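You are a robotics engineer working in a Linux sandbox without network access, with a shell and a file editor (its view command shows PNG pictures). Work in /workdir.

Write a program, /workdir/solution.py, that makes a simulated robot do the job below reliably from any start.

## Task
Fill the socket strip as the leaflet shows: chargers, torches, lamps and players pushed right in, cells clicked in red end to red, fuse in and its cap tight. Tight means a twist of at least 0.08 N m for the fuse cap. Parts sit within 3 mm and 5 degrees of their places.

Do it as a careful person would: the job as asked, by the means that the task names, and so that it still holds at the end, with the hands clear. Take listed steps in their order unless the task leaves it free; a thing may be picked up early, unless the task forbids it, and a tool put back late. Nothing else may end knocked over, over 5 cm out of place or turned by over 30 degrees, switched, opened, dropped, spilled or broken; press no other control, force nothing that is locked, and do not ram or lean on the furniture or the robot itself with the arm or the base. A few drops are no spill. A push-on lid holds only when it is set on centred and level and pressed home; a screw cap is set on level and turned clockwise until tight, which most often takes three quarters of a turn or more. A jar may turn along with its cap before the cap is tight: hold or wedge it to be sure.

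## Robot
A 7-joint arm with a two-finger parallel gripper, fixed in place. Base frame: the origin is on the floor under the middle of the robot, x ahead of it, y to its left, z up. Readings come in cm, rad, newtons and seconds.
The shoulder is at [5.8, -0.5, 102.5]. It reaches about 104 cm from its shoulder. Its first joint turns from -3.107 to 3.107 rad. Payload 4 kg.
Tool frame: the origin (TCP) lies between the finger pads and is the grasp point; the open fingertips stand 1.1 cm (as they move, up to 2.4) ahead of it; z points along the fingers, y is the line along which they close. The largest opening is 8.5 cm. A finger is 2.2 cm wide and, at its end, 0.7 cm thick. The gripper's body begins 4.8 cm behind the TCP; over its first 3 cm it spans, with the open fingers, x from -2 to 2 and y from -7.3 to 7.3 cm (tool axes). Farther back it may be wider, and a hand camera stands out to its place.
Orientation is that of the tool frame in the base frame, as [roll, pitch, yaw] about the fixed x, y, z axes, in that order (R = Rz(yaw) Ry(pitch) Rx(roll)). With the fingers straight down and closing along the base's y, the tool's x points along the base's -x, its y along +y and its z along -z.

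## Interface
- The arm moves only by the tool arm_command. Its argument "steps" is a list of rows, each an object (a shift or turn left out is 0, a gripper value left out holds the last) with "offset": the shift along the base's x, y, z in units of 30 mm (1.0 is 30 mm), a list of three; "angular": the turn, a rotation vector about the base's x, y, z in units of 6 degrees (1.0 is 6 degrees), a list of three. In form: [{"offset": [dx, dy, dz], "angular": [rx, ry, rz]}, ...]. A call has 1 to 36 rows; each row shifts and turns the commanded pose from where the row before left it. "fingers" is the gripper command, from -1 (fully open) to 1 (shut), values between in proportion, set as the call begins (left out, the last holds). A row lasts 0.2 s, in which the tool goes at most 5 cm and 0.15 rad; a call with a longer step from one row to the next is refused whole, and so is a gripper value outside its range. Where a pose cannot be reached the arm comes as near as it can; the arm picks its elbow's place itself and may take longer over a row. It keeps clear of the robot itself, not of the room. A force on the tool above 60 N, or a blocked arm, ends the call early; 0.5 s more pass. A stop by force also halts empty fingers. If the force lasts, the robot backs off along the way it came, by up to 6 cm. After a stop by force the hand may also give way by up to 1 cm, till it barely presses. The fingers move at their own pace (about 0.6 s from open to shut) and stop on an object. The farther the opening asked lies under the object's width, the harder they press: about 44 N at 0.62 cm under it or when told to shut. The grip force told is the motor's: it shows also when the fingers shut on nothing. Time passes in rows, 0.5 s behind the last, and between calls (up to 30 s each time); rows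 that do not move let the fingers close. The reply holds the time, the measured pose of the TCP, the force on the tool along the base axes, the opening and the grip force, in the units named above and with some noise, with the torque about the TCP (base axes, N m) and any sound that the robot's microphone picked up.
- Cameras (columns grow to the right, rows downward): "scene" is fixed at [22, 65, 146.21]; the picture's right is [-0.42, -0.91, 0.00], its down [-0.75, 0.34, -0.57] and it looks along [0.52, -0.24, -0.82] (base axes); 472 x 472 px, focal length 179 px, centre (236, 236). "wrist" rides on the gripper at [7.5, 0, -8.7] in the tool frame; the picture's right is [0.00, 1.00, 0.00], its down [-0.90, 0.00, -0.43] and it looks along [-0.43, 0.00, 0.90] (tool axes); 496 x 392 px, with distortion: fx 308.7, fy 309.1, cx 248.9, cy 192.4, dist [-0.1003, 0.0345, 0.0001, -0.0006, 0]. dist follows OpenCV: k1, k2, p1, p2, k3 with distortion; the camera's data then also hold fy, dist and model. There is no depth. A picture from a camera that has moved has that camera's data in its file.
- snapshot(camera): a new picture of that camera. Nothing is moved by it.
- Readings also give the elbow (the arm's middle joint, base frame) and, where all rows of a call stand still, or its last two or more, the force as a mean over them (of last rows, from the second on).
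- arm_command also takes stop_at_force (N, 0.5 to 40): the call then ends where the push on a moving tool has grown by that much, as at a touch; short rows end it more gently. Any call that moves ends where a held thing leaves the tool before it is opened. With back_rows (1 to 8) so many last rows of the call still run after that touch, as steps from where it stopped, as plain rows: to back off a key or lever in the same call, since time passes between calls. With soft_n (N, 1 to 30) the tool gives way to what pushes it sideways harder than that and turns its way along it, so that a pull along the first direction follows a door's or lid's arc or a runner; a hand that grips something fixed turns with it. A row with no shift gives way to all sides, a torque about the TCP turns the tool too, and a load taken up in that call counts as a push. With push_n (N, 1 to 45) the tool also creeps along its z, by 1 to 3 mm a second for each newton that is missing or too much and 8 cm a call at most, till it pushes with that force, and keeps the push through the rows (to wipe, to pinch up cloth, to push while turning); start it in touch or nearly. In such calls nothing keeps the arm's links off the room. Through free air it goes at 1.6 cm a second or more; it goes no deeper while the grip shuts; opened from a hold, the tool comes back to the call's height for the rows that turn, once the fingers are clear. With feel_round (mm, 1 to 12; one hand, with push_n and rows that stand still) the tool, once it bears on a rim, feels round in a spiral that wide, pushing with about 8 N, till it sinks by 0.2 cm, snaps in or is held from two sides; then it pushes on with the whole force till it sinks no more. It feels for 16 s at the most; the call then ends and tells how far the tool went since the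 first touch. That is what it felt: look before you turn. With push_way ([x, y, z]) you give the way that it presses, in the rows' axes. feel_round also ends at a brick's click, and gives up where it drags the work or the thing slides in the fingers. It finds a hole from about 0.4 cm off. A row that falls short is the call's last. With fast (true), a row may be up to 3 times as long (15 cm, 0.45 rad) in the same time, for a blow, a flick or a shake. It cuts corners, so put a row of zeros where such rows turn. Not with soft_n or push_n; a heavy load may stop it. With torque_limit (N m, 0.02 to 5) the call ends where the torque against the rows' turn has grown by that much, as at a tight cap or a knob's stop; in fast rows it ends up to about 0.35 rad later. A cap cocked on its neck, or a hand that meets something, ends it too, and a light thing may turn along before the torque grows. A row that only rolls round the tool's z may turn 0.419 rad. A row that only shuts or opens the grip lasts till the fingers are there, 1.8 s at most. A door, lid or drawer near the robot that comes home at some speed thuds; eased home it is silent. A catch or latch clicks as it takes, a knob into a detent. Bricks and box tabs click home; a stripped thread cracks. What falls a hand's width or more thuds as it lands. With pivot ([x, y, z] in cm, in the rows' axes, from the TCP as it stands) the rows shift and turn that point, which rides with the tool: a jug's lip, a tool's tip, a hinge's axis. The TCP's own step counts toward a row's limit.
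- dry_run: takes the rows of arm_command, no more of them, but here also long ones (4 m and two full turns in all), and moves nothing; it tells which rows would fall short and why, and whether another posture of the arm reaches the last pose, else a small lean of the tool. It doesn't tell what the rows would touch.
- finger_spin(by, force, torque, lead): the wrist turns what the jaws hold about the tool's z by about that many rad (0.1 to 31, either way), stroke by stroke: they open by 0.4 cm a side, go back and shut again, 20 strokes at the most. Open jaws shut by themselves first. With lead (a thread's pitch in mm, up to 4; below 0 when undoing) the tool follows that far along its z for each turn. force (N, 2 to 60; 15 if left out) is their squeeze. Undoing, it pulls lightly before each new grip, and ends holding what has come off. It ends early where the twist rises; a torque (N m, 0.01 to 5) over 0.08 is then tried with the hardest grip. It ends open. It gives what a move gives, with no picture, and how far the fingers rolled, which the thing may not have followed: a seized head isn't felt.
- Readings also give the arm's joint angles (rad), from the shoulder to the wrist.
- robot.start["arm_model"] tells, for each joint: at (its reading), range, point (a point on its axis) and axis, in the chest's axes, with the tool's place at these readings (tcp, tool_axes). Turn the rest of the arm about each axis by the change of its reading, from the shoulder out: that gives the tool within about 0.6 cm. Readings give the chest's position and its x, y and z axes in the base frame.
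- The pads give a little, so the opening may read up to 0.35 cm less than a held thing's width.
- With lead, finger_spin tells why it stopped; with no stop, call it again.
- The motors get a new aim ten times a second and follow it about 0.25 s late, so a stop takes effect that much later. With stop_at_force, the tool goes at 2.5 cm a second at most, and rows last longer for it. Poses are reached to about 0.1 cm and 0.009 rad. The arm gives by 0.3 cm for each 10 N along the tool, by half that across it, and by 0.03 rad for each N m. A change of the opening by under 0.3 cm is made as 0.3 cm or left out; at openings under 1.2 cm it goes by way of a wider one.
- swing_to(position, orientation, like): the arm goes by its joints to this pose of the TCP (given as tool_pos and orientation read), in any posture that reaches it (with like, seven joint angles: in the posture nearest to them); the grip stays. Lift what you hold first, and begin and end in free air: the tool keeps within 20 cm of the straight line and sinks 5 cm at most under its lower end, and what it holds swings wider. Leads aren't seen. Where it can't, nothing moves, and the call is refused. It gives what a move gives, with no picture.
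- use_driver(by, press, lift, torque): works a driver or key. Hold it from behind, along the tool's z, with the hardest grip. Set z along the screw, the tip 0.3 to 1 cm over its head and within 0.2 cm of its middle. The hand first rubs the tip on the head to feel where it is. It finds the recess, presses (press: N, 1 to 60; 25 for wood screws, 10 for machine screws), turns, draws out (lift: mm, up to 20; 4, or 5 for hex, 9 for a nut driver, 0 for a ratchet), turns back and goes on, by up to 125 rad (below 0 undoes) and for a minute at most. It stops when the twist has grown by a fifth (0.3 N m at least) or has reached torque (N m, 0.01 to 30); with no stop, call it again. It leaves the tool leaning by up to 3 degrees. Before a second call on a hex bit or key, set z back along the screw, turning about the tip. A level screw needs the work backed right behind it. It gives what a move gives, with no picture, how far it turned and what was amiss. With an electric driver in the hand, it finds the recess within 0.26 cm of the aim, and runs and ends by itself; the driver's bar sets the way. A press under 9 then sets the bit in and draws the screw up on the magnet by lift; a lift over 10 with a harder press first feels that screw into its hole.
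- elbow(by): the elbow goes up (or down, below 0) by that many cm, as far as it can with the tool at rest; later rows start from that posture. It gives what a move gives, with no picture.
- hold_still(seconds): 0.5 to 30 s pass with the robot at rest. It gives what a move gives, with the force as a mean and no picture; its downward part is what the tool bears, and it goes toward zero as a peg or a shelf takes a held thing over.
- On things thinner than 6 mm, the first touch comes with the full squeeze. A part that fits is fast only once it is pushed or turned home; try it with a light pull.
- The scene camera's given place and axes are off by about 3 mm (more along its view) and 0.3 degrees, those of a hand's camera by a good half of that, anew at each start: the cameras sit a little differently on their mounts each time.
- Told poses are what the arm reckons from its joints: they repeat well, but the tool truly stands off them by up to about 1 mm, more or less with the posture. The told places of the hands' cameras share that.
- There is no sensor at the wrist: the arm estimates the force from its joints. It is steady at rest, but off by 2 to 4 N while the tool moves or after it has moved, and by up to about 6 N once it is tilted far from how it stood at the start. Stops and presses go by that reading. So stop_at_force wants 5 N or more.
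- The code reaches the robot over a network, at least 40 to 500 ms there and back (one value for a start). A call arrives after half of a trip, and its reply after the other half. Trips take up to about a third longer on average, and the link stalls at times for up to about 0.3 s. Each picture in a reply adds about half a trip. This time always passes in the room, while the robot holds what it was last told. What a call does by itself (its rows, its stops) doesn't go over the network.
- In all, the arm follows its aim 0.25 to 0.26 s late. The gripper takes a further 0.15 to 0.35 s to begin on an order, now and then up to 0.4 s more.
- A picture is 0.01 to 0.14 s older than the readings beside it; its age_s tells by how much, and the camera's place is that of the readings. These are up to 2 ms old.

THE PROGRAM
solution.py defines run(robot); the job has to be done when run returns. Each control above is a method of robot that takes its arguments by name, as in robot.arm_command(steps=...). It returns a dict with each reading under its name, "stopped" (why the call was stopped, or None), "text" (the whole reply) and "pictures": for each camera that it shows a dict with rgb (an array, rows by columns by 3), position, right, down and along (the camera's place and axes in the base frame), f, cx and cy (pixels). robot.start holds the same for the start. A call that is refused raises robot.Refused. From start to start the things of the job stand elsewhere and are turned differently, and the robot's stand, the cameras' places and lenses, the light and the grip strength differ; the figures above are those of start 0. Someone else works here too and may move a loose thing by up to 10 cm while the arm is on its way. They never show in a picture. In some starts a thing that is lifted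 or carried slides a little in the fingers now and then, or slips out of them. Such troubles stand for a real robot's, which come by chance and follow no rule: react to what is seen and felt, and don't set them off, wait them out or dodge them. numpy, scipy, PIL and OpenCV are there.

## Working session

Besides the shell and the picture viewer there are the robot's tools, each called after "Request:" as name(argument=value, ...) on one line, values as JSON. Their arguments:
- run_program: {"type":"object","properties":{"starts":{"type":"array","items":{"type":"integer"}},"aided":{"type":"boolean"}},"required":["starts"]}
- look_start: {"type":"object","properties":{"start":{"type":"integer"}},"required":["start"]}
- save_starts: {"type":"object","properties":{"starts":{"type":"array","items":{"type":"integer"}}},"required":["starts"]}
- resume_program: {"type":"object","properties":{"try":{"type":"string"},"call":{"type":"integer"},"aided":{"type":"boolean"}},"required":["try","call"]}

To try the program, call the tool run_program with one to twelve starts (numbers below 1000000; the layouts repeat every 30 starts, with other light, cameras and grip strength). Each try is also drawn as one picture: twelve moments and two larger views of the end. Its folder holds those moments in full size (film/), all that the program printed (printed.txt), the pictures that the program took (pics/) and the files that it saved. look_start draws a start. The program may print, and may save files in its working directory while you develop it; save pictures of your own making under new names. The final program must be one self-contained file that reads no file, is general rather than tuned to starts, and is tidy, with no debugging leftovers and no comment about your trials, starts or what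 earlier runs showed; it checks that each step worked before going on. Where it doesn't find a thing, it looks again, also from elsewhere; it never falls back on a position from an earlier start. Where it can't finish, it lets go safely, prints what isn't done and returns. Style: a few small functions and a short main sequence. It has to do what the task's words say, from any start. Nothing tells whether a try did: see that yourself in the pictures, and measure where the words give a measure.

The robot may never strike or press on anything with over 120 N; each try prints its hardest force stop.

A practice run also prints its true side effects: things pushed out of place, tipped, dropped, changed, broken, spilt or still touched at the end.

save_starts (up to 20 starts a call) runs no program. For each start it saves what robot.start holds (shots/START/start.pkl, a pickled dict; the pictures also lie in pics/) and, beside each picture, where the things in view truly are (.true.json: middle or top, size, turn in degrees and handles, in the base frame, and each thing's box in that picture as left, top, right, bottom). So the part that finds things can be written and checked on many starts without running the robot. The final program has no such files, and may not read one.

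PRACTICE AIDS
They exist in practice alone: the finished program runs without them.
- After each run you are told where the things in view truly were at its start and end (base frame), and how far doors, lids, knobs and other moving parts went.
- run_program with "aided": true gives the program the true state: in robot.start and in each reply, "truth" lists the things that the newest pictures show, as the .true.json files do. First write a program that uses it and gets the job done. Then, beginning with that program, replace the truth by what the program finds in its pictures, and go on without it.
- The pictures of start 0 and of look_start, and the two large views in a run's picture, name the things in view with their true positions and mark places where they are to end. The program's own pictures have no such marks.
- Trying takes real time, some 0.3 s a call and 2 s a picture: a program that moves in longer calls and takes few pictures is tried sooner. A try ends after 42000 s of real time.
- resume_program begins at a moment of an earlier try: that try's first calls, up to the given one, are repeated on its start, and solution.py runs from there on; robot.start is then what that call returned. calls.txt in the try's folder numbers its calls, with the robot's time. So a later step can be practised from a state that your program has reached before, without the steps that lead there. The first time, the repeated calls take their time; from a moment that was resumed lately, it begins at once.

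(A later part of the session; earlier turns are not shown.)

```bash
cd /workdir && ls && wc -l src/* && cat src/f_work.py
```

```text
dev
kin.py
pics
runs
shots
solution.py
src
src_old4
src_old5
src_old6
src_old7
src_old8
src_old9
start0
tab.py
  195 src/a_geometry.py
  113 src/b_things.py
   77 src/bb_kinds.py
  365 src/c_vision.py
   80 src/cb_bench.py
  190 src/d_arm.py
  236 src/e_plan.py
  454 src/f_work.py
 1710 total


# ---------------------------------------------------------------- the work

STILL_THERE, GLIMPSED, FOUND = 0.3, 0.4, 0.5  # how well pictures have to agree
NEARLY_IN, TALLEST, FIRM, TIGHT, PATIENCE = 1.4, 9, 30, 0.28, 14
BEFORE_LAMP = {"green": "red torch", "orange": "pink player"}  # a tall lamp would be in the way of its neighbour


class Part:
    """A part of the job. Its goals are pairs of a pose and the part that has to be in first, if any. Its home is where
    it was first seen, its place the goal that it has been put into; it is fast there unless its click is still due."""

    def __init__(self, name, kind, goals):
        self.name, self.kind, self.goals = name, KINDS[kind], goals
        self.pose, self.home, self.place, self.false_leads = None, None, None, []
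        self.fast, self.done, self.moves, self.setbacks = False, False, 0, 0

    @property
    def middle(self):
        return apply(self.pose, self.kind.shape.middle)

    def distance(self, point):
        return np.inf if self.pose is None else np.linalg.norm(self.middle - point)

    def search_area(self):
        """The height map but for the false leads and, if the part is as blue as they are, the neighbour's things."""
        leads = [np.hypot(MAP_X - x, MAP_Y - y) > 2 for x, y, _ in self.false_leads]
        return np.all([(MAP_X < NEIGHBOURS_X - 1) | (self.kind.colour != "blue"), *leads], axis=0)

    def toppled(self):
        return self.pose is None or angle(self.pose[:3, 2], Z) > 12


class Workcell:
    """The arm, its camera and the parts on the bench."""

    def __init__(self, robot, parts):
        self.robot, self.arm, self.parts, self.rng = robot, Arm(robot), parts, np.random.default_rng(0)
        self.camera_shift = pose((self.arm.told() @ CAMERA)[:3, 3] - robot.start["pictures"]["wrist"]["position"])
        self.mount, self.white, self.unknown_height, self.leaflet_y = np.eye(4), None, TALLEST, LEAFLET_Y
        self.held = self.in_hand = self.held_width = None

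    # ---- moving and looking

    def ground(self, *without):
        heights = FURNITURE.copy()
        for part in self.parts:
            if part.pose is not None and part is not self.held and part not in without:
                pile(heights, part.kind.shape, part.pose)
        return heights

    def obstacles(self, *without):
        return np.max([self.ground(*without), NEIGHBOURS, 2 * (MAP_Y - self.leaflet_y)], axis=0).clip(self.unknown_height)

    def carried_points(self):
        if not self.held:
            return HAND
        return np.vstack([*hand_points(self.held_width), np.float32(apply(self.in_hand, self.held.kind.shape.surface(0.7)))])

    def steer(self, goal):
        """Leads the hand through free air; tells whether its joints let it get there."""
        there = self.arm.travel(route(self.arm, goal, self.carried_points(), self.obstacles()))
        if self.arm.reply["stopped"] and not self.arm.out_of_reach:
            raise Setback(f"the arm was stopped on its way ({self.arm.reply['stopped']})")
        return there

    def travel(self, goal):
        """Takes the hand to the goal; if need be the arm changes its posture high over the bench."""
        if not self.steer(goal):
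            first, second = (pose([np.clip(p[0, 3], -12, 12), -5, 30], p[:3, :3]) for p in (self.arm.aim, goal))
            self.steer(first)
            if not (self.arm.swing(second) and self.steer(goal)):
                raise Setback("the arm cannot get there")

    def look(self):
        view = View(self.robot.snapshot(camera="wrist")["pictures"]["wrist"])
        view.told = self.camera_shift @ view.told
        view.pose, view.tool = (inverse(self.arm.bench) @ view.told @ end for end in (self.mount, inverse(CAMERA)))
        hand = [apply(view.tool, points) for _, points in (*fingers(round(self.arm.width, 1)).solids, *PALM.solids)]
        view = view.without(hand, 9 if self.white is None else 4)
        view.balance(strip_white(view) if self.white is None else self.white)
        return view

    def look_at(self, points, distance, wanted, other=None, without=()):
        self.travel(vantage(self.arm, points, distance, wanted, self.obstacles(), self.ground(*without), other))
        return self.look()

    # ---- finding things

    def find_bench(self):
        """Looks down from high up where the scene camera suggests, and then to both sides, till the strip is found."""
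        guess, _ = likely_bench(View(self.robot.start["pictures"]["scene"]), self.rng)
        for aside in (0, -30, 30, -60, 60, -90, 90):
            self.arm.bench = spun(Z, np.degrees(np.arctan2(-guess[0, 3], guess[1, 3])) + aside) @ pose([0, 60, TABLE_HEIGHT])
            with suppress(Setback):
                for height in (46, 38):
                    self.arm.swing(pose([0, -3, height]) @ spun(X, 180) @ inverse(CAMERA))
                    view = self.look()
                    view.pose = view.told
                    self.arm.bench, likeness = likely_bench(view, self.rng)
                    if likeness < 0.3:
                        raise Setback("the strip is not in view")
                return self.calibrate([self.look()])
        raise Setback("the socket strip was not found")

    def calibrate(self, views):
        """Looks at the strip from several sides, to learn where it is and how the camera sits on the hand."""
        for x, yaw, pitch in ((-14, 90, 25), (-10, 170, -10), (8, 90, -10), (4, 10, -10)):
            views.append(self.look_at(np.array([[x, STRIP_Y, STRIP_TOP]]), 24, spun(Z, yaw) @ spun(Y, -pitch) @ DOWN))
        bench, mount, fit = calibrated(views, self.arm.bench, np.eye(4))
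        if fit < 0.4:
            raise Setback("the strip does not look as it should")
        self.arm.bench, self.mount, self.white = bench, mount, np.median([strip_white(view) for view in views], axis=0)

    def survey(self):
        """Looks along the bench for all parts that are not in yet; if one is missing, also over and behind the strip."""
        self.unknown_height, views = TALLEST, []
        wanted = [part for part in self.parts if part.place is None or part.pose is None]
        for y, enough in ((-8, FOUND), (13, GLIMPSED)):
            views += [self.look_at(np.array([[x, y, 0]]), 37, spun(Z, 90) @ spun(Y, -pitch) @ DOWN)
                      for x, pitch in zip(np.linspace(-30, 33, 8), (30, 10) * 4)]
            self.leaflet_y = leaflet_foot(views[8:]) if y > STRIP_Y else self.leaflet_y
            for part in sorted(wanted, key=lambda part: (part.pose is None, -part.kind.shape.radius)):
                self.find(part, views, enough)
            wanted = [part for part in wanted if part.pose is None or part.false_leads]
            if not wanted:
                break
        self.unknown_height = 0

    def find(self, part, views, enough):
        ground, middle = self.ground(part), part.kind.shape.middle
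        alike = [apply(other.pose, points) for other in self.parts for colour, points in other.kind.shape.solids
                 if other is not part and other.pose is not None and (other.kind is part.kind or other.fast and colour == part.kind.colour)]
        views = [view.without(alike, 1) for view in views]
        seats = [(TRUST_SEATED, at) for at in part.kind.seats if ground[map_cells(apply(at, middle))] < apply(at, middle)[2]]
        seats += [] if part.place is None else [(TRUST_PLACED, seating(part.kind, part.place, views, ground))]
        spots = coloured_spots(part.kind, views, ground, part.search_area() & (MAP_Y < self.leaflet_y + 0.5))
        score, at = locate(part.kind, spots, seats, part.pose, part.search_area(), views, ground, self.rng)
        part.pose = part.kind.levelled(at) if score > enough else None
        part.home = part.pose if part.home is None else part.home

    def in_view(self, part):
        """Whether a new picture shows the part where it is thought to be."""
        return agreement(part.kind.shape, part.pose[None], [self.look()], 0.2, self.ground(part))[0] > STILL_THERE

    def examine(self, part):
        """Takes two close looks at the part and gives them; if it is not where it was, searches the bench for it."""
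        for attempt in range(5):
            if part.pose is None or self.unknown_height:
                self.survey()
            if part.pose is None:
                part.false_leads = []
                continue
            points, before, views = apply(part.pose, part.kind.shape.skin[0][::8]), part.middle, []
            yaw = self.rng.uniform(20, 160) if attempt or part.setbacks else np.clip(heading(self.arm.aim), 30, 150)
            for roll in (20, -20):
                views.append(self.look_at(points, 19, spun(Z, yaw) @ DOWN @ spun(X, roll), views[0] if views else None, [part]))
            self.find(part, views, FOUND)
            if part.distance(before) < 2:
                part.false_leads = []
                return views
            part.false_leads += [before] * (part.pose is None)
        raise Setback("it was not found")

    # ---- handling things

    def pick(self, part, tool, in_hand, width):
        self.travel(hover(tool, way_out(tool), HAND, self.obstacles()))
        if not self.in_view(part):
            raise Setback("it has been moved")
        self.arm.grip(width + 2 * GAP)
        if not (self.arm.lower(tool, 1.0) or self.arm.lower(tool, 1.0) or self.short_of(tool) < 0.25):
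            raise Setback("the fingers met something on their way down")
        self.arm.grip(0)
        if not -0.5 < self.arm.width - width < 0.3:
            raise Setback(f"the fingers closed to {self.arm.width} cm, not {width} cm")
        off = (inverse(tool) @ self.arm.tool)[:3, 3] * [1, 0, 1]
        self.held, self.in_hand, self.held_width = part, pose(-off) @ in_hand, width
        self.lift()
        self.see_hold()

    def lift(self):
        self.check_hold()
        self.arm.move(hover(self.arm.aim, Z, self.carried_points(), self.obstacles()), 0.8)
        self.check_hold()

    def check_hold(self):
        if self.held and (self.arm.width < max(self.held_width - 0.9, 0.2) or "left the tool" in str(self.arm.reply["stopped"])):
            self.held.pose, self.held = None, None
        if not self.held:
            raise Setback("it slipped out of the fingers")

    def let_go(self, play):
        """Opens the fingers by so much, draws them off, and opens them wide."""
        if self.held:
            self.held.pose = self.arm.tool @ self.in_hand
        self.arm.grip(self.arm.width + play)
        self.held = None
        self.arm.move(hover(self.arm.aim, way_out(self.arm.aim), HAND, self.obstacles()), 1.0)
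        self.arm.grip(OPEN)

    def see_hold(self):
        """Looks whether the part has slid down between the fingers; only a clear picture is believed."""
        view, slides = self.look(), np.arange(-0.2, 2.1, 0.1)
        poses = pose(-np.outer(slides, way_out(view.tool))) @ view.tool @ self.in_hand
        scores = agreement(self.held.kind.shape, poses, [view], 0.1)
        if scores.max() > 1.25 * scores[slides < 0.25].max():
            self.in_hand = inverse(view.tool) @ poses[scores.argmax()]

    def carry(self, place, final):
        """Brings the held part over the place; gives the tool's pose with the part there."""
        planner = Planner(self.arm, self.held.kind, self.obstacles(), bold=True)
        for _ in range(3):
            before = self.in_hand
            tools, costs = planner.holds(place, inverse(before)[None], [self.held_width], final)
            if costs.min() == np.inf:
                raise Setback("it cannot be put there as it is held")
            tool = tools[(costs + swing_angle(tools, self.arm.aim) / 120).argmin(), 0]
            self.travel(hover(tool, Z, self.carried_points(), planner.heights))
            self.check_hold()
            self.see_hold()
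            if self.in_hand is before:
                return tool
        raise Setback("it keeps sliding in the fingers")

    def short_of(self, tool):
        return self.arm.tool[2, 3] - tool[2, 3]

    def put(self, place, final):
        """Lowers the held part into its place; at its goal it is clicked in or screwed on."""
        kind, tool = self.held.kind, self.carry(place, final)
        self.arm.heard = ""
        self.arm.lower(tool, 2.8)
        self.check_hold()
        if final and kind is KINDS["cap"]:
            self.screw_on(tool)
        elif final and kind.push:
            self.click_in(tool, kind)
        elif final or kind.is_seat(place):
            self.ease_in(tool, kind)
        self.check_hold()
        if final:
            self.held.place, self.held.fast = place, self.arm.clicked or not kind.push
        self.let_go(0.45 if final and kind.push else 0.9)

    def click_in(self, tool, kind):
        """Pushes the part in. A plug that is in its hole but takes more than the pads' friction is left standing there."""
        if self.short_of(tool) > kind.entry and not self.arm.clicked:
            self.arm.seek(tool)
        if self.arm.press(FIRM):
            return
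        if self.short_of(tool) > kind.entry or kind.push <= FIRM:
            raise Setback("it did not click in")
        self.arm.press(kind.push, tool[2, 3] - 0.1)

    def ease_in(self, tool, kind):
        """Gets a part that fits loosely so far into its hole that it drops the rest of the way."""
        if self.short_of(tool) > kind.entry and kind is KINDS["fuse"]:
            self.arm.feel_round()
        elif self.short_of(tool) > kind.entry:
            self.arm.seek(tool)
            self.arm.press(12)
        if self.short_of(tool) > kind.entry:
            raise Setback("it did not go down into its place")

    def screw_on(self, tool):
        """Sets the cap on its thread and turns it clockwise, stroke by stroke, till three strokes running end at the
        torque. The open hand comes back from beyond a stroke's start, so that the wrist's friction is not taken for a twist."""
        self.arm.feel_round()
        if self.short_of(tool) > self.held.kind.entry:
            raise Setback("it did not go onto its thread")
        start, turned, stops = pose(self.arm.tool[:3, 3] - 0.05 * Z, tool[:3, :3]), 0.0, 0
        axis = pose(apply(start @ self.in_hand, np.zeros(3)))

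        def stroke(first, last):
            steps = np.linspace(first, last, int(abs(last - first) / 5) + 2)[1:]
            return pose(np.outer(turned + steps, -Z * PITCH / 360)) @ axis @ spun(Z, -steps) @ inverse(axis) @ start

        self.arm.move(start, 0.2)
        while turned < 6 * 360:
            self.arm.follow(stroke(0, 15 * STROKE), torque_limit=TIGHT + 0.04 * stops)
            stops, gone = (stops + 1) * ("torque" in str(self.arm.reply["stopped"])), swing_angle(self.arm.tool, start)
            if stops > 2 and turned < 180:
                self.arm.follow(stroke(gone, -min(turned, 45)))
                raise Setback("it jammed on its thread")
            if stops > 2 and gone < 25:
                return
            turned += gone
            self.arm.grip(self.held_width + 2 * GAP)
            self.arm.follow(np.concatenate([stroke(gone, -8), stroke(-8, 0)]))
            self.arm.grip(0)
            self.check_hold()
        raise Setback("it does not get tight")

    def press_home(self, part):
        """Presses with the shut fingers on a part that stands high or askew, and draws its top to where it belongs."""
        top = np.append(part.middle[:2], self.ground()[map_cells(part.middle)])
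        tool = Planner(self.arm, part.kind, self.obstacles(part), bold=True).fingertips(top)
        self.travel(hover(tool, Z, HAND, self.obstacles()))
        self.arm.grip(0)
        self.arm.heard = ""
        if self.arm.lower(raised(tool, -1.0), 2.2):
            part.fast = False
        elif not part.fast or part.pose[2, 3] > part.place[2, 3] + 0.3:
            part.fast |= self.arm.press(part.kind.push + 4)
        self.arm.move(raised(self.arm.aim, -0.7), 0.2)
        self.arm.move(pose((apply(part.place @ inverse(part.pose), top) - top) * [1, 1, 0]) @ self.arm.aim, 0.2)
        self.arm.move(hover(self.arm.aim, Z, HAND, self.obstacles()), 0.5)
        self.arm.grip(OPEN)

    def confirm(self, part):
        """Checks from close by that the part sits in its place now that the hand is off it, and helps it if need be."""
        for _ in range(3):
            part.pose = part.place
            views = self.examine(part)
            if part.distance(apply(part.place, part.kind.shape.middle)) > NEARLY_IN:
                part.fast = False
                break
            part.pose = seating(part.kind, part.place, views, self.ground(part))
            if part.fast and part.pose is part.place:
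                break
            with suppress(Cramped):
                self.press_home(part)
        if not part.fast:
            part.place = None
            raise Setback("it does not sit in its place")
        part.pose, part.done = part.place, True

    # ---- the steps

    def goals(self, part):
        """The goals that are ready for the part, those first that lie on the side of the strip where it lay on the tray."""
        ready = [None] + [other.name for other in self.parts if other.done]
        free = [at for at, host in part.goals if host in ready and not any(other.place is at for other in self.parts if other is not part)]
        side = 0 if part.home is None else part.home[1, 3] - SHELF_Y
        return sorted(free, key=lambda at: side * (STRIP_Y - at[1, 3]))

    def whim(self, part):
        """Draws extra costs for the planner, larger with each setback, so that a retry may differ."""
        return lambda count: 2 * part.setbacks * self.rng.random(count)

    def take(self, part, goal):
        """Picks the part up so that it can go to the goal or to a place on the way; gives that place."""
        grasp, place = Planner(self.arm, part.kind, self.obstacles(part)).first_move(part.pose, goal, self.whim(part))
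        self.pick(part, *grasp)
        return place

    def put_aside(self, keep_clear=0):
        planner = Planner(self.arm, self.held.kind, np.maximum(self.obstacles(), keep_clear), bold=True)
        self.put(planner.way_station(self.arm.tool @ self.in_hand, self.in_hand, self.held_width), False)

    def shove(self, part):
        """Slides the part along with the shut fingers."""
        start, end = Planner(self.arm, part.kind, self.obstacles(part)).shove(part.pose, self.whim(part))
        self.travel(hover(start, Z, HAND, self.obstacles()))
        self.arm.grip(0)
        if self.arm.lower(start, 1.0) or self.short_of(start) < 0.25:
            self.arm.move(end, 0.5, stop_at_force=2 * TOUCH)
            back = pose(unit((start - end)[:3, 3]))
            part.pose = back @ pose((self.arm.tool - start)[:3, 3]) @ part.pose
            self.arm.move(back @ self.arm.aim, 0.5)
        self.arm.move(hover(self.arm.aim, Z, HAND, self.obstacles()), 1.0)
        self.arm.grip(OPEN)

    def make_room(self, part):
        """For a part that the hand cannot get at: moves the nearest loose part away, or if that is no help, shoves it."""
        near = [other for other in self.parts if other.place is None and other is not part and other.distance(part.middle) < 10]
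        part.setbacks += 1
        if not near or not Planner(self.arm, part.kind, self.obstacles(part, *near)).can_take(part.pose):
            return self.shove(part)
        other = min(near, key=lambda other: other.distance(part.middle))
        self.examine(other)
        self.take(other, other.pose)
        self.put_aside(np.float32(np.hypot(MAP_X - part.middle[0], MAP_Y - part.middle[1]) < 8) * TALLEST)

    def advance(self, part):
        """Takes the part to its goal or, if no one grasp serves for that, to a place on the way."""
        if part.place is not None:
            return self.confirm(part)
        self.examine(part)
        goals = self.goals(part)
        try:
            place = self.take(part, goals[0])
        except Cramped:
            return self.make_room(part)
        final = np.allclose(place, goals[0])
        for place in (goals[:1] * 2 + goals[::-1] + goals[:1] if final else [place] * 2):
            try:
                self.put(place, final)
            except Setback as setback:
                print(f"{part.name}: {setback}")
                self.lift()
            else:
                return self.confirm(part) if final else None
        part.setbacks += 1
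        self.put_aside()

    def recover(self):
        """Sets down whatever is still in the hand and draws the hand off. The bench has to be surveyed anew."""
        with suppress(Setback):
            self.check_hold()
            self.arm.move(raised(self.arm.aim, -self.arm.aim[2, 3]), 0.5, stop_at_force=TOUCH)
        with suppress(Setback):
            self.let_go(0.9)
        self.unknown_height = TALLEST

    def fit(self, step):
        """Works through the parts of a step, those that stand upright first, and starts a part over after a setback."""
        while left := [part for part in step if not part.done and part.moves < PATIENCE and self.goals(part)]:
            part = min(left, key=lambda part: part.setbacks + part.toppled())
            part.moves += 1
            try:
                self.advance(part)
            except Setback as setback:
                print(f"{part.name}: {setback}")
                part.setbacks += 1
                self.recover()

    def go_over(self):
        """Checks the parts that can rock once more, as the work beside them may have nudged them."""
        parts = [part for part in self.parts if part.done and part.kind.play]
        for part in parts:
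            part.done, part.moves = False, 0
        self.fit(parts)


def leaflet():
    """The parts, step by step."""
    sockets = {colour: pose([x + 0.07 * (colour in PORTS), STRIP_Y, STRIP_TOP]) for colour, x in zip(CHARGER_ORDER, SOCKET_X)}
    ports = {colour: [(sockets[host] @ pose([x, 0, CHARGER_TOP]), BEFORE_LAMP.get(colour, f"{host} charger"))]
             for host in PORTS for colour, x in zip(PORTS[host], PORT_X)}
    bays = [(sockets[host] @ pose([-0.1, y, BAY_FLOOR + 0.72]) @ ON_X, f"{host} charger") for host in ("teal", "purple") for y in BAY_Y]
    gadgets = (("blue player", "red torch", "green lamp"), ("pink player", "orange lamp", "yellow torch"))
    return [[Part("fuse", "fuse", [(pose([HOLDER_X, STRIP_Y, 3.15]), None)])],
            [Part("fuse cap", "cap", [(pose([HOLDER_X, STRIP_Y, 4.0]), "fuse")])],
            [Part(f"{colour} charger", colour, [(sockets[colour], None)]) for colour in CHARGER_ORDER],
            [Part(f"cell {number}", "cell", bays) for number in (1, 2, 3, 4)],
            *([Part(name, name.split()[0], ports[name.split()[0]]) for name in names] for names in gadgets)]


def run(robot):
    steps = leaflet()
    cell = Workcell(robot, [part for step in steps for part in step])
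    try:
        cell.find_bench()
        for step in steps:
            cell.fit(step)
        cell.go_over()
        cell.travel(pose([0, -5, 30]) @ spun(Z, 90) @ DOWN)
    except Setback as setback:
        print(f"Stopped: {setback}")
    missing = [part.name for part in cell.parts if not part.done]
    print(f"Not done: {', '.join(missing)}." if missing else "All parts are in.")
```

```bash
cd /workdir && cat src/a_geometry.py src/b_things.py src/bb_kinds.py
```

```text
"""Fill a socket strip as its leaflet shows. Lengths are in cm; poses are 4x4 matrices."""
from contextlib import suppress
from copy import copy
from functools import cached_property, lru_cache
from itertools import product

import cv2
import numpy as np
from scipy.ndimage import maximum_filter1d, minimum_filter1d
from scipy.optimize import linprog
from scipy.spatial import ConvexHull, KDTree
from scipy.spatial.transform import Rotation

# ---------------------------------------------------------------- geometry

X, Y, Z = np.eye(3)
DEG = np.pi / 180


def unit(v):
    return v / np.maximum(np.linalg.norm(v, axis=-1, keepdims=True), 1e-9)


def turn(vector):
    return Rotation.from_rotvec(vector).as_matrix()


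def turn_vector(rotation):
    return Rotation.from_matrix(rotation).as_rotvec()


def pose(position=(0, 0, 0), rotation=np.eye(3)):
    """One pose, or a stack of poses."""
    position, rotation = np.asarray(position, float), np.asarray(rotation)
    out = np.zeros(np.broadcast_shapes(position.shape[:-1], rotation.shape[:-2]) + (4, 4))
    out[..., :3, :3], out[..., :3, 3], out[..., 3, 3] = rotation, position, 1
    return out


def spun(axis, degrees):
    return pose(rotation=turn(np.multiply.outer(np.asarray(degrees) * DEG, axis)))


def inverse(p):
    return np.linalg.inv(p)


def apply(p, points):
    """The points moved by a pose, or by each pose of a stack."""
    points = np.asarray(points)
    return points @ np.swapaxes(p[..., :3, :3], -1, -2) + (p[..., :3, 3] if points.ndim == 1 else p[..., None, :3, 3])


def nudged(poses, centre, change):
    """The poses shifted by change[:3] and turned by change[3:] about their own point 'centre'."""
    rotation = turn(change[..., 3:].reshape(-1, 3)).reshape(change.shape[:-1] + (3, 3)) @ poses[..., :3, :3]
    return pose(poses[..., :3, 3] + (poses[..., :3, :3] - rotation) @ centre + change[..., :3], rotation)


def swing_angle(a, b):
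    """The angle in degrees between the orientations of poses."""
    return np.degrees(np.arccos(np.clip(((a[..., :3, :3] * b[..., :3, :3]).sum((-1, -2)) - 1) / 2, -1, 1)))


def raised(p, height):
    return pose(Z * height) @ p


def angle(a, b):
    return np.degrees(np.arccos(np.clip(unit(a) @ unit(b), -1, 1)))


def sphere(count):
    z = 1 - (2 * np.arange(count) + 1) / count
    around = np.arange(count) * np.pi * (3 - 5 ** 0.5)
    return np.column_stack([np.sqrt(1 - z * z) * np.cos(around), np.sqrt(1 - z * z) * np.sin(around), z])


def spread(weights, count):
    """Indices drawn evenly in proportion to the weights, and where in its share each draw fell."""
    ends = np.cumsum(weights)
    marks = (np.arange(count) + 0.5) / count * ends[-1]
    index = np.searchsorted(ends, marks)
    return index, (ends[index] - marks) / weights[index]


def box(x, y, size_x, size_y, z0, z1, rounding=0.0):
    signs = np.array(list(product((-1, 1), repeat=3)))
    half = np.array([size_x, size_y, z1 - z0]) / 2 - rounding
    steps = np.arange(4 if rounding else 1) * 30 * DEG
    octant = np.array([[np.cos(a) * np.cos(b), np.sin(a) * np.cos(b), np.sin(b)] for a in steps for b in steps])
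    return (signs[:, None] * (half + rounding * octant)).reshape(-1, 3) + [x, y, (z0 + z1) / 2]


def rod(*rings, x=0.0, y=0.0):
    """A body of revolution through rings of (radius, height)."""
    around = np.arange(20) * 18 * DEG
    return np.array([[x + r * np.cos(a), y + r * np.sin(a), z] for r, z in rings for a in around])


def mark(x, y, size_x, size_y, z):
    return box(x, y, size_x, size_y, z - 0.05, z + 0.005)


class Shape:
    """A thing made of convex solids, each given as (colour, corner points)."""

    def __init__(self, *solids):
        self.solids = solids
        self.hulls = [ConvexHull(points) for _, points in solids]
        planes = [np.unique(hull.equations.round(4), axis=0) for hull in self.hulls]
        self.planes = np.vstack(planes).astype(np.float32)
        self.first = np.cumsum([0] + [len(p) for p in planes[:-1]])
        self.corners = np.vstack([hull.points[hull.vertices] for hull in self.hulls])
        self.middle = (self.corners.min(0) + self.corners.max(0)) / 2
        self.radius = np.linalg.norm(self.corners - self.middle, axis=1).max()

    def distance(self, points):
        """How far the points lie outside the shape at least; negative inside."""
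        heights = self.planes[:, :3] @ np.float32(points).T + self.planes[:, 3:]
        return np.maximum.reduceat(heights, self.first).min(0)

    def hides(self, points, eye):
        """Whether the shape stands between each point and the eye."""
        start = self.planes[:, :3] @ np.float32(points).T + self.planes[:, 3:]
        end = self.planes[:, :3] @ np.float32(eye)[:, None] + self.planes[:, 3:]
        crossing = start / (start - end + np.float32(1e-9))
        enter = np.maximum.reduceat(np.where(start > 0, np.where(end > 0, 1, crossing), 0), self.first)
        leave = np.minimum.reduceat(np.where(end > 0, np.where(start > 0, 0, crossing), 1), self.first)
        return (enter < leave).any(0)

    @lru_cache(maxsize=None)
    def surface(self, spacing):
        """Points all over the outside, about this far apart."""
        rows = []
        for hull in self.hulls:
            for a, b, c in hull.points[hull.simplices]:
                count = int(1.4 * max(np.linalg.norm(side) for side in (b - a, c - a, c - b)) / spacing) + 1
                i, j = np.triu_indices(count + 1)
                rows.append(a + (np.outer(i, b - a) + np.outer(count - j, c - a)) / count)
        points = np.vstack([self.corners, *rows])
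        points = points[np.unique(np.round(points / spacing), axis=0, return_index=True)[1]]
        return points[self.distance(points) > -0.02]

    @cached_property
    def edges(self):
        """Points along all edges: place, direction, the normals on both sides, the solid's number."""
        rows = []
        for number, hull in enumerate(self.hulls):
            face, corner = np.nonzero(hull.neighbors > np.arange(len(hull.neighbors))[:, None])
            a, b = (hull.points[hull.simplices[face, (corner + k) % 3]] for k in (1, 2))
            left, right = hull.equations[face, :3], hull.equations[hull.neighbors[face, corner], :3]
            length = np.linalg.norm(b - a, axis=1) * ((left * right).sum(1) < 0.999)
            i, share = spread(length, int(length.sum() / np.clip(hull.area / 200, 0.15, 0.6)))
            rows.append((a[i] + (b - a)[i] * share[:, None], unit(b - a)[i], left[i], right[i], np.full(len(i), number)))
        columns = [np.concatenate(c) for c in zip(*rows)]
        outside = self.distance(columns[0] + 0.02 * unit(columns[2] + columns[3])) > 0
        return [c[outside] for c in columns]

    @cached_property
    def skin(self):
        """Points on the outer faces, denser on small solids: place, normal, the solid's number."""
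        rng, rows = np.random.default_rng(0), []
        for number, hull in enumerate(self.hulls):
            corners = hull.points[hull.simplices]
            area = np.linalg.norm(np.cross(corners[:, 1] - corners[:, 0], corners[:, 2] - corners[:, 0]), axis=1)
            i, _ = spread(area, int(20 * hull.area ** 0.6) + 10)
            shares = rng.dirichlet([1.5] * 3, len(i))
            rows.append(((corners[i] * shares[..., None]).sum(1), hull.equations[i, :3], np.full(len(i), number)))
        columns = [np.concatenate(c) for c in zip(*rows)]
        outside = self.distance(columns[0] + 0.002 * columns[1]) > 0
        return [c[outside] for c in columns]

    def outline(self, eye):
        """The edge points seen from the eye: place, direction, outward side, the solid's number."""
        points, along, left, right, number = self.edges
        sight = unit(eye - points)
        front_left, front_right = (sight * left).sum(1) > 0, (sight * right).sum(1) > 0
        sharp = (left * right).sum(1) < 0.5
        i = np.flatnonzero((front_left != front_right) | (front_left & sharp))
        bulge = unit(left[i] + right[i])
        seen = ~self.hides(points[i] + 0.02 * bulge, eye)
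        i, bulge = i[seen], bulge[seen]
        side = unit(np.cross(along[i], sight[i]))
        side *= np.where((side * bulge).sum(1) < 0, -1, 1)[:, None]
        return points[i], along[i], side, number[i]

    def faces(self, eye):
        """The skin points seen from the eye: place, how squarely it is seen, the solid's number."""
        points, normals, number = self.skin
        facing = (unit(eye - points) * normals).sum(1)
        i = np.flatnonzero(facing > 0.05)
        i = i[~self.hides(points[i] + 0.002 * normals[i], eye)]
        return points[i], facing[i], number[i]


# ---------------------------------------------------------------- the things of the job
# Bench frame: x along the strip from its fuse end, y away from the robot, z up from the table top.

STRIP_Y, STRIP_TOP = 9.5, 4.0
SOCKET_X = -13.43 + 8.2 * np.arange(5)
HOLDER_X, NECK_TOP = -22.33, 4.57
RAIL_TOP, TRAY_TOP, RACK_TOP, SHELF_Y = 3.0, 0.75, 1.6, -8.5
SLOT_X = -28.61 + 5.0 * np.arange(6)
CUP_X, CRADLES = 24.36, ((9.35, -6.25), (9.4, -10.75), (17.85, -6.35), (17.85, -10.6))
TABLE_HEIGHT, TABLE_FRONT, WALL_X, LEAFLET_Y, NEIGHBOURS_X = 73.0, -16.5, -42.0, 16.5, 38.0
CHARGER_TOP, BAY_FLOOR, PLUG, PITCH = 3.6, 2.75, 0.9, 0.15
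CHARGER_ORDER = ("black", "teal", "white", "purple", "grey")
PORTS = {"black": ("red", "green"), "white": ("blue", "yellow"), "grey": ("pink", "orange")}
PORT_X, BAY_Y = (-1.4, 1.4), (-1.5, 1.5)
PINS = ((1.18, 0.0, 0.8, 0.4, 2.3), (-1.04, 1.11, 0.4, 0.64, 1.8), (-1.04, -1.11, 0.4, 0.64, 1.8))


def pins():
    return [("brass", box(x, y, sx, sy, -length, 0)) for x, y, sx, sy, length in PINS]


def usb_charger(colour):
    marks = [("hole", mark(x, 0, 0.56, 1.35, CHARGER_TOP)) for x in PORT_X]
    marks += [(c, mark(x, -1.56, 1.42, 0.74, CHARGER_TOP)) for x, c in zip(PORT_X, PORTS[colour])]
    return Shape((colour, box(0, 0, 5.2, 4.8, 0, CHARGER_TOP, 0.4)), *marks, *pins())


def cell_charger(colour):
    solids = [(colour, box(0, 0, 6.8, 5.2, 0, BAY_FLOOR, 0.25)), ("steel", mark(2.0, 0, 1.05, 0.22, BAY_FLOOR)),
              ("steel", mark(-2.0, 0, 0.85, 0.22, BAY_FLOOR))]
    for y in BAY_Y:
        solids += [(colour, box(x, y, 0.49, 1.55, BAY_FLOOR - 0.2, 3.98)) for x in (-2.81, 2.81)]
        solids += [(colour, box(x, y + side, 0.6, 0.28, BAY_FLOOR - 0.2, 3.53)) for x in (-1.9, 1.9) for side in (-0.9, 0.9)]
        solids += [("red", mark(2.81, y, 0.5, 1.56, 4.0))]
    return Shape(*solids, *pins())


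def gadget(*solids):
    return Shape(*solids, ("steel", box(0, 0, 0.45, 1.2, -PLUG, 0)))


def torch(colour):
    return gadget((colour, box(0, 0, 1.2, 2.0, 0, 4.55, 0.25)), (colour, rod((0.72, 4.5), (1.03, 5.15), (1.05, 6.0))),
                  ("steel", rod((0.88, 5.95), (0.88, 6.005))))


def lamp(colour):
    return gadget((colour, box(0, 0, 1.2, 2.0, 0, 3.5, 0.25)), ("white", box(0, 0, 1.0, 1.8, 3.1, 7.2, 0.37)))


def player(colour):
    wheel = apply(pose([0, 0, 1.69]) @ spun(Y, 90), rod((0.7, -0.615), (0.7, 0.615)))
    return gadget((colour, box(0, 0, 1.2, 2.5, 0, 5.6, 0.3)), ("steel", box(0, 0, 1.22, 1.6, 3.17, 5.0)), ("steel", wheel))


def strip():
    solids = [("white", box(1.96, STRIP_Y, 43.78, 6.4, -0.5, STRIP_TOP, 0.5)),
              ("white", box(-22.5, STRIP_Y, 5.15, 6.4, -0.5, 3.1, 0.5))]
    for colour, rings in (("black", ((1.2, 3.1), (1.2, 3.95))), ("brass", ((0.72, 3.9), (0.72, NECK_TOP))),
                          ("hole", ((0.345, 4.5), (0.345, NECK_TOP + 0.005)))):
        solids.append((colour, rod(*rings, x=HOLDER_X, y=STRIP_Y)))
    for x0, colour in zip(SOCKET_X, CHARGER_ORDER):
        solids += [("hole", mark(x0 + x, STRIP_Y + y, sx + 0.11, sy + 0.11, STRIP_TOP)) for x, y, sx, sy, _ in PINS]
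        solids.append((colour, mark(x0, STRIP_Y - 2.25, 2.55, 0.83, STRIP_TOP)))
    return Shape(*solids)


def stands():
    solids = [box(0, 0, 52, 6, 0, 0.5), box(0, 2, 52, 0.66, 0.5, RAIL_TOP), box(0, -2, 52, 0.66, 0.5, RAIL_TOP),
              box(-16.1, SHELF_Y, 30, 4, 0, RACK_TOP), box(18.45, SHELF_Y, 26, 8, 0, TRAY_TOP),
              rod((0.9, TRAY_TOP), (0.9, 1.67), x=CUP_X, y=SHELF_Y)]
    solids += [box(x, y, 4.3, 1.0, TRAY_TOP, 1.15) for x, y in CRADLES]
    solids += [box(x + end, y + side, 0.6, 0.4, TRAY_TOP, 1.6)
               for (x, y), end, side in product(CRADLES, (-1.85, 1.85), (-0.85, 0.85))]
    return Shape(*[("wood", points) for points in solids])


STRIP, STANDS = strip(), stands()
STRIP_MARKS = Shape(*[solid for solid in STRIP.solids if solid[0] != "white"])
FUSE = Shape(("brown", rod((0.3, 0.5), (0.3, 2.0))), ("steel", rod((0.31, 0), (0.31, 0.5))),
             ("steel", rod((0.31, 2.0), (0.31, 2.5))))
CAP = Shape(("black", rod((1.32, 0), (1.3, 1.9), (1.12, 2.17))), ("black", rod((1.1, 2.12), (1.1, 2.175))),
            ("void", rod((0.78, -0.005), (0.78, 0.05))))
CELL = Shape(("white", rod((0.72, -2.42), (0.72, 1.2))), ("red", rod((0.72, 1.2), (0.72, 2.44))))
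SHAPES = {"black": usb_charger("black"), "white": usb_charger("white"), "grey": usb_charger("grey"),
          "teal": cell_charger("teal"), "purple": cell_charger("purple"), "red": torch("red"), "yellow": torch("yellow"),
          "green": lamp("green"), "orange": lamp("orange"), "blue": player("blue"), "pink": player("pink")}


def finger_reach(width):
    """How far the fingertips stand ahead of the TCP."""
    return np.sqrt(32.5 - (width / 2 - 0.52) ** 2) - 3.25


@lru_cache(maxsize=None)
def fingers(width):
    tip, inner, solids = finger_reach(width), width / 2, []
    for side in (-1, 1):
        def link(half, *outline):
            return "black", np.array([[x, side * y, z] for x in (-half, half) for y, z in outline])
        solids += [link(1.1, (inner, tip), (inner + 0.68, tip), (inner, tip - 3.8), (inner + 0.68, tip - 3.8)),
                   link(0.8, (inner + 0.6, tip - 0.4), (inner + 1.2, tip - 1.0), (inner + 1.6, tip - 3.8), (inner + 0.6, tip - 3.8)),
                   link(1.6, (inner + 0.2, tip - 4.1), (inner + 1.6, tip - 3.8), (inner + 3.1, tip - 4.7),
                        (max(inner + 3.3, 5.4), -5.2), (max(inner + 2, 6.4), -7.5), (5.0, -9.5), (0.5, -9.5))]
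    return Shape(*solids)


PALM = Shape(("black", box(0, 0, 4.2, 8.8, -9.0, -4.8)))
WRIST = Shape(*PALM.solids, ("black", rod((3.8, -8.2), (3.9, -14.0))),
              ("white", rod((4.7, -14.0), (4.9, -36.0))), ("black", box(1.9, 0, 15.8, 3.8, -13.5, -7.9)),
              ("white", box(4.2, 0, 8.4, 9.4, -19.0, -13.5)))
CAMERA = pose([7.5, 0, -8.7]) @ spun(Y, -25.53) @ spun(Z, 90)


SAME, FLIPPED, ROUND = spun(Z, [0]), spun(Z, [0, 180]), spun(Z, np.arange(0, 360, 15))
UPRIGHT, OVERTURNED, ON_X, ON_Y = np.eye(4), spun(X, 180), spun(Y, 90), spun(X, 90)
ACROSS_X, ACROSS_Y, LENGTHWISE = spun(Z, 90), np.eye(4), spun(X, 90)


class Kind:
    """A sort of part.

    twins: the turns that leave it alike. rests: the ways that it may be found. lying: the ways that it may be put
    on the table. seats: where the stands hold it. pinches: (closing direction, height on the part, how far the
    fingertips reach past that, how far the pads may be off to the side, cost). lean: how far the hand may lean
    when it puts the part in. push: the force that clicks it in, if any. entry: within this height of its goal it
    is surely in its hole. drop: how far it may fall into its goal. play: by how many degrees it can rock there.
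    """

    def __init__(self, shape, colour, twins, rests, lying, seats, pinches, lean, push=0, entry=0.45, drop=0, play=0):
        self.shape, self.colour, self.twins, self.pinches = shape, colour, twins, pinches
        self.lean, self.push, self.entry, self.drop, self.play = lean, push, entry, drop, play
        self.rests, self.lying = (np.array([raised(p, -apply(p, shape.corners)[:, 2].min()) for p in ways])
                                  for ways in (rests, lying))
        self.seats = np.reshape(seats, (-1, 4, 4))
        body = next(points for own, points in shape.solids if own == colour)
        self.anchor, self.size = (body.min(0) + body.max(0)) / 2, np.median(np.ptp(body, axis=0))

    @cached_property
    def grasps(self):
        """The tool's poses in the part's frame, the part's width between the pads, and the costs."""
        points, rows = self.shape.surface(0.3), []
        turns = (spun(Y, np.arange(0, 360, 10))[:, None] @ FLIPPED).reshape(-1, 4, 4)
        for (closing, height, bite, slide, cost), deep, aside in product(self.pinches, (1, 0.55, 0.2), (0, -1, 1)):
            for tips in raised(closing, height) @ turns @ pose([aside * slide, 0, deep * bite]):
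                x, y, z = apply(inverse(tips), points).T
                firm, width = (round(2 * abs(y[(abs(x) < 1.1 + rim) & (z < rim)]).max(initial=0), 1) for rim in (-0.15, 0.15))
                if width < min(firm + 0.12, 7.7) and z[abs(x) < 2.6].min() > -4.2 - finger_reach(width):
                    rows.append((tips @ pose(-Z * finger_reach(width)), width, cost + 3 * (1 - deep) + 0.7 * abs(aside)))
        return [np.array(column) for column in zip(*rows)]

    def is_seat(self, place):
        return any(np.allclose(place, seat) for seat in self.seats)

    def levelled(self, at):
        """The same pose; a round part is turned about its axis so that its y lies level."""
        if self.twins is not ROUND:
            return at
        axis = at[:3, 2]
        side = unit(np.cross(Z if abs(axis[2]) < 0.98 else -X, axis))
        return pose(at[:3, 3], np.column_stack([np.cross(side, axis), side, axis]))


def charger_kind(colour):
    sides, middle = [ON_X, ON_Y, inverse(ON_X), inverse(ON_Y)], 1.8 if colour in PORTS else 1.5
    rails = [pose([x, 0, RAIL_TOP]) @ spun(Z, yaw) @ pose([-0.17, 0, 0])
             for x in np.arange(-20, 21, 5) for yaw in (0, 90, 180, 270)]
    pinches = [(ACROSS_Y, middle, 1.0, 1.0, 0), (ACROSS_X, middle, 1.0, 1.0, 0.5)]
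    return Kind(SHAPES[colour], colour, SAME, [UPRIGHT] * 3 + [OVERTURNED] + sides, sides, rails, pinches, 25, 50, 1.6)


def gadget_kind(colour):
    shape = SHAPES[colour]
    top, slots = shape.corners[:, 2].max(), [pose([x, SHELF_Y, RACK_TOP]) for x in SLOT_X]
    pinches = [(ACROSS_Y, 3.3, 1.0, 0.65, 0), (ACROSS_Y, top - 1.0, 1.0, 0.65, 1.5), (ACROSS_X, 3.3, 1.0, 0.65, 1.5),
               (ACROSS_X, top - 0.8, 1.0, 0.65, 3), (LENGTHWISE, (top - PLUG) / 2, 0.8, 0.4, 4), (ACROSS_Y, 1.0, 1.0, 0.65, 5)]
    return Kind(shape, colour, FLIPPED, [UPRIGHT, ON_X, ON_X, ON_Y], [ON_X, ON_Y], slots, pinches, 52, 42, 0.66, play=6)


KINDS = {colour: charger_kind(colour) for colour in CHARGER_ORDER}
KINDS |= {colour: gadget_kind(colour) for pair in PORTS.values() for colour in pair}
KINDS["cell"] = Kind(CELL, "red", ROUND, [ON_X] * 4 + [UPRIGHT, OVERTURNED], [ON_X],
                     [pose([x, y, 1.87]) @ way for x, y in CRADLES for way in (ON_X, inverse(ON_X))],
                     [(ACROSS_Y, 0, 0.36, 0.3, 0), (LENGTHWISE, 0, 0.5, 0.3, 6)], 25, 30, 0.9)
KINDS["cap"] = Kind(CAP, "black", ROUND, [UPRIGHT, OVERTURNED, ON_X, ON_X], [UPRIGHT, ON_X, OVERTURNED], [],
                    [(ACROSS_Y, 1.3, 0.7, 0.5, 0)], 25, entry=0.75)
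KINDS["fuse"] = Kind(FUSE, "brown", ROUND, [UPRIGHT, ON_X], [ON_X], [pose([CUP_X, SHELF_Y, 0.8])],
                     [(ACROSS_Y, 2.0, 0.45, 0.75, 0), (ACROSS_Y, 2.0, 0.2, 1.0, 3), (ACROSS_Y, 0.5, 0.2, 0.75, 4),
                      (LENGTHWISE, 1.25, 0.2, 0.75, 6)], 52, drop=0.55)
```

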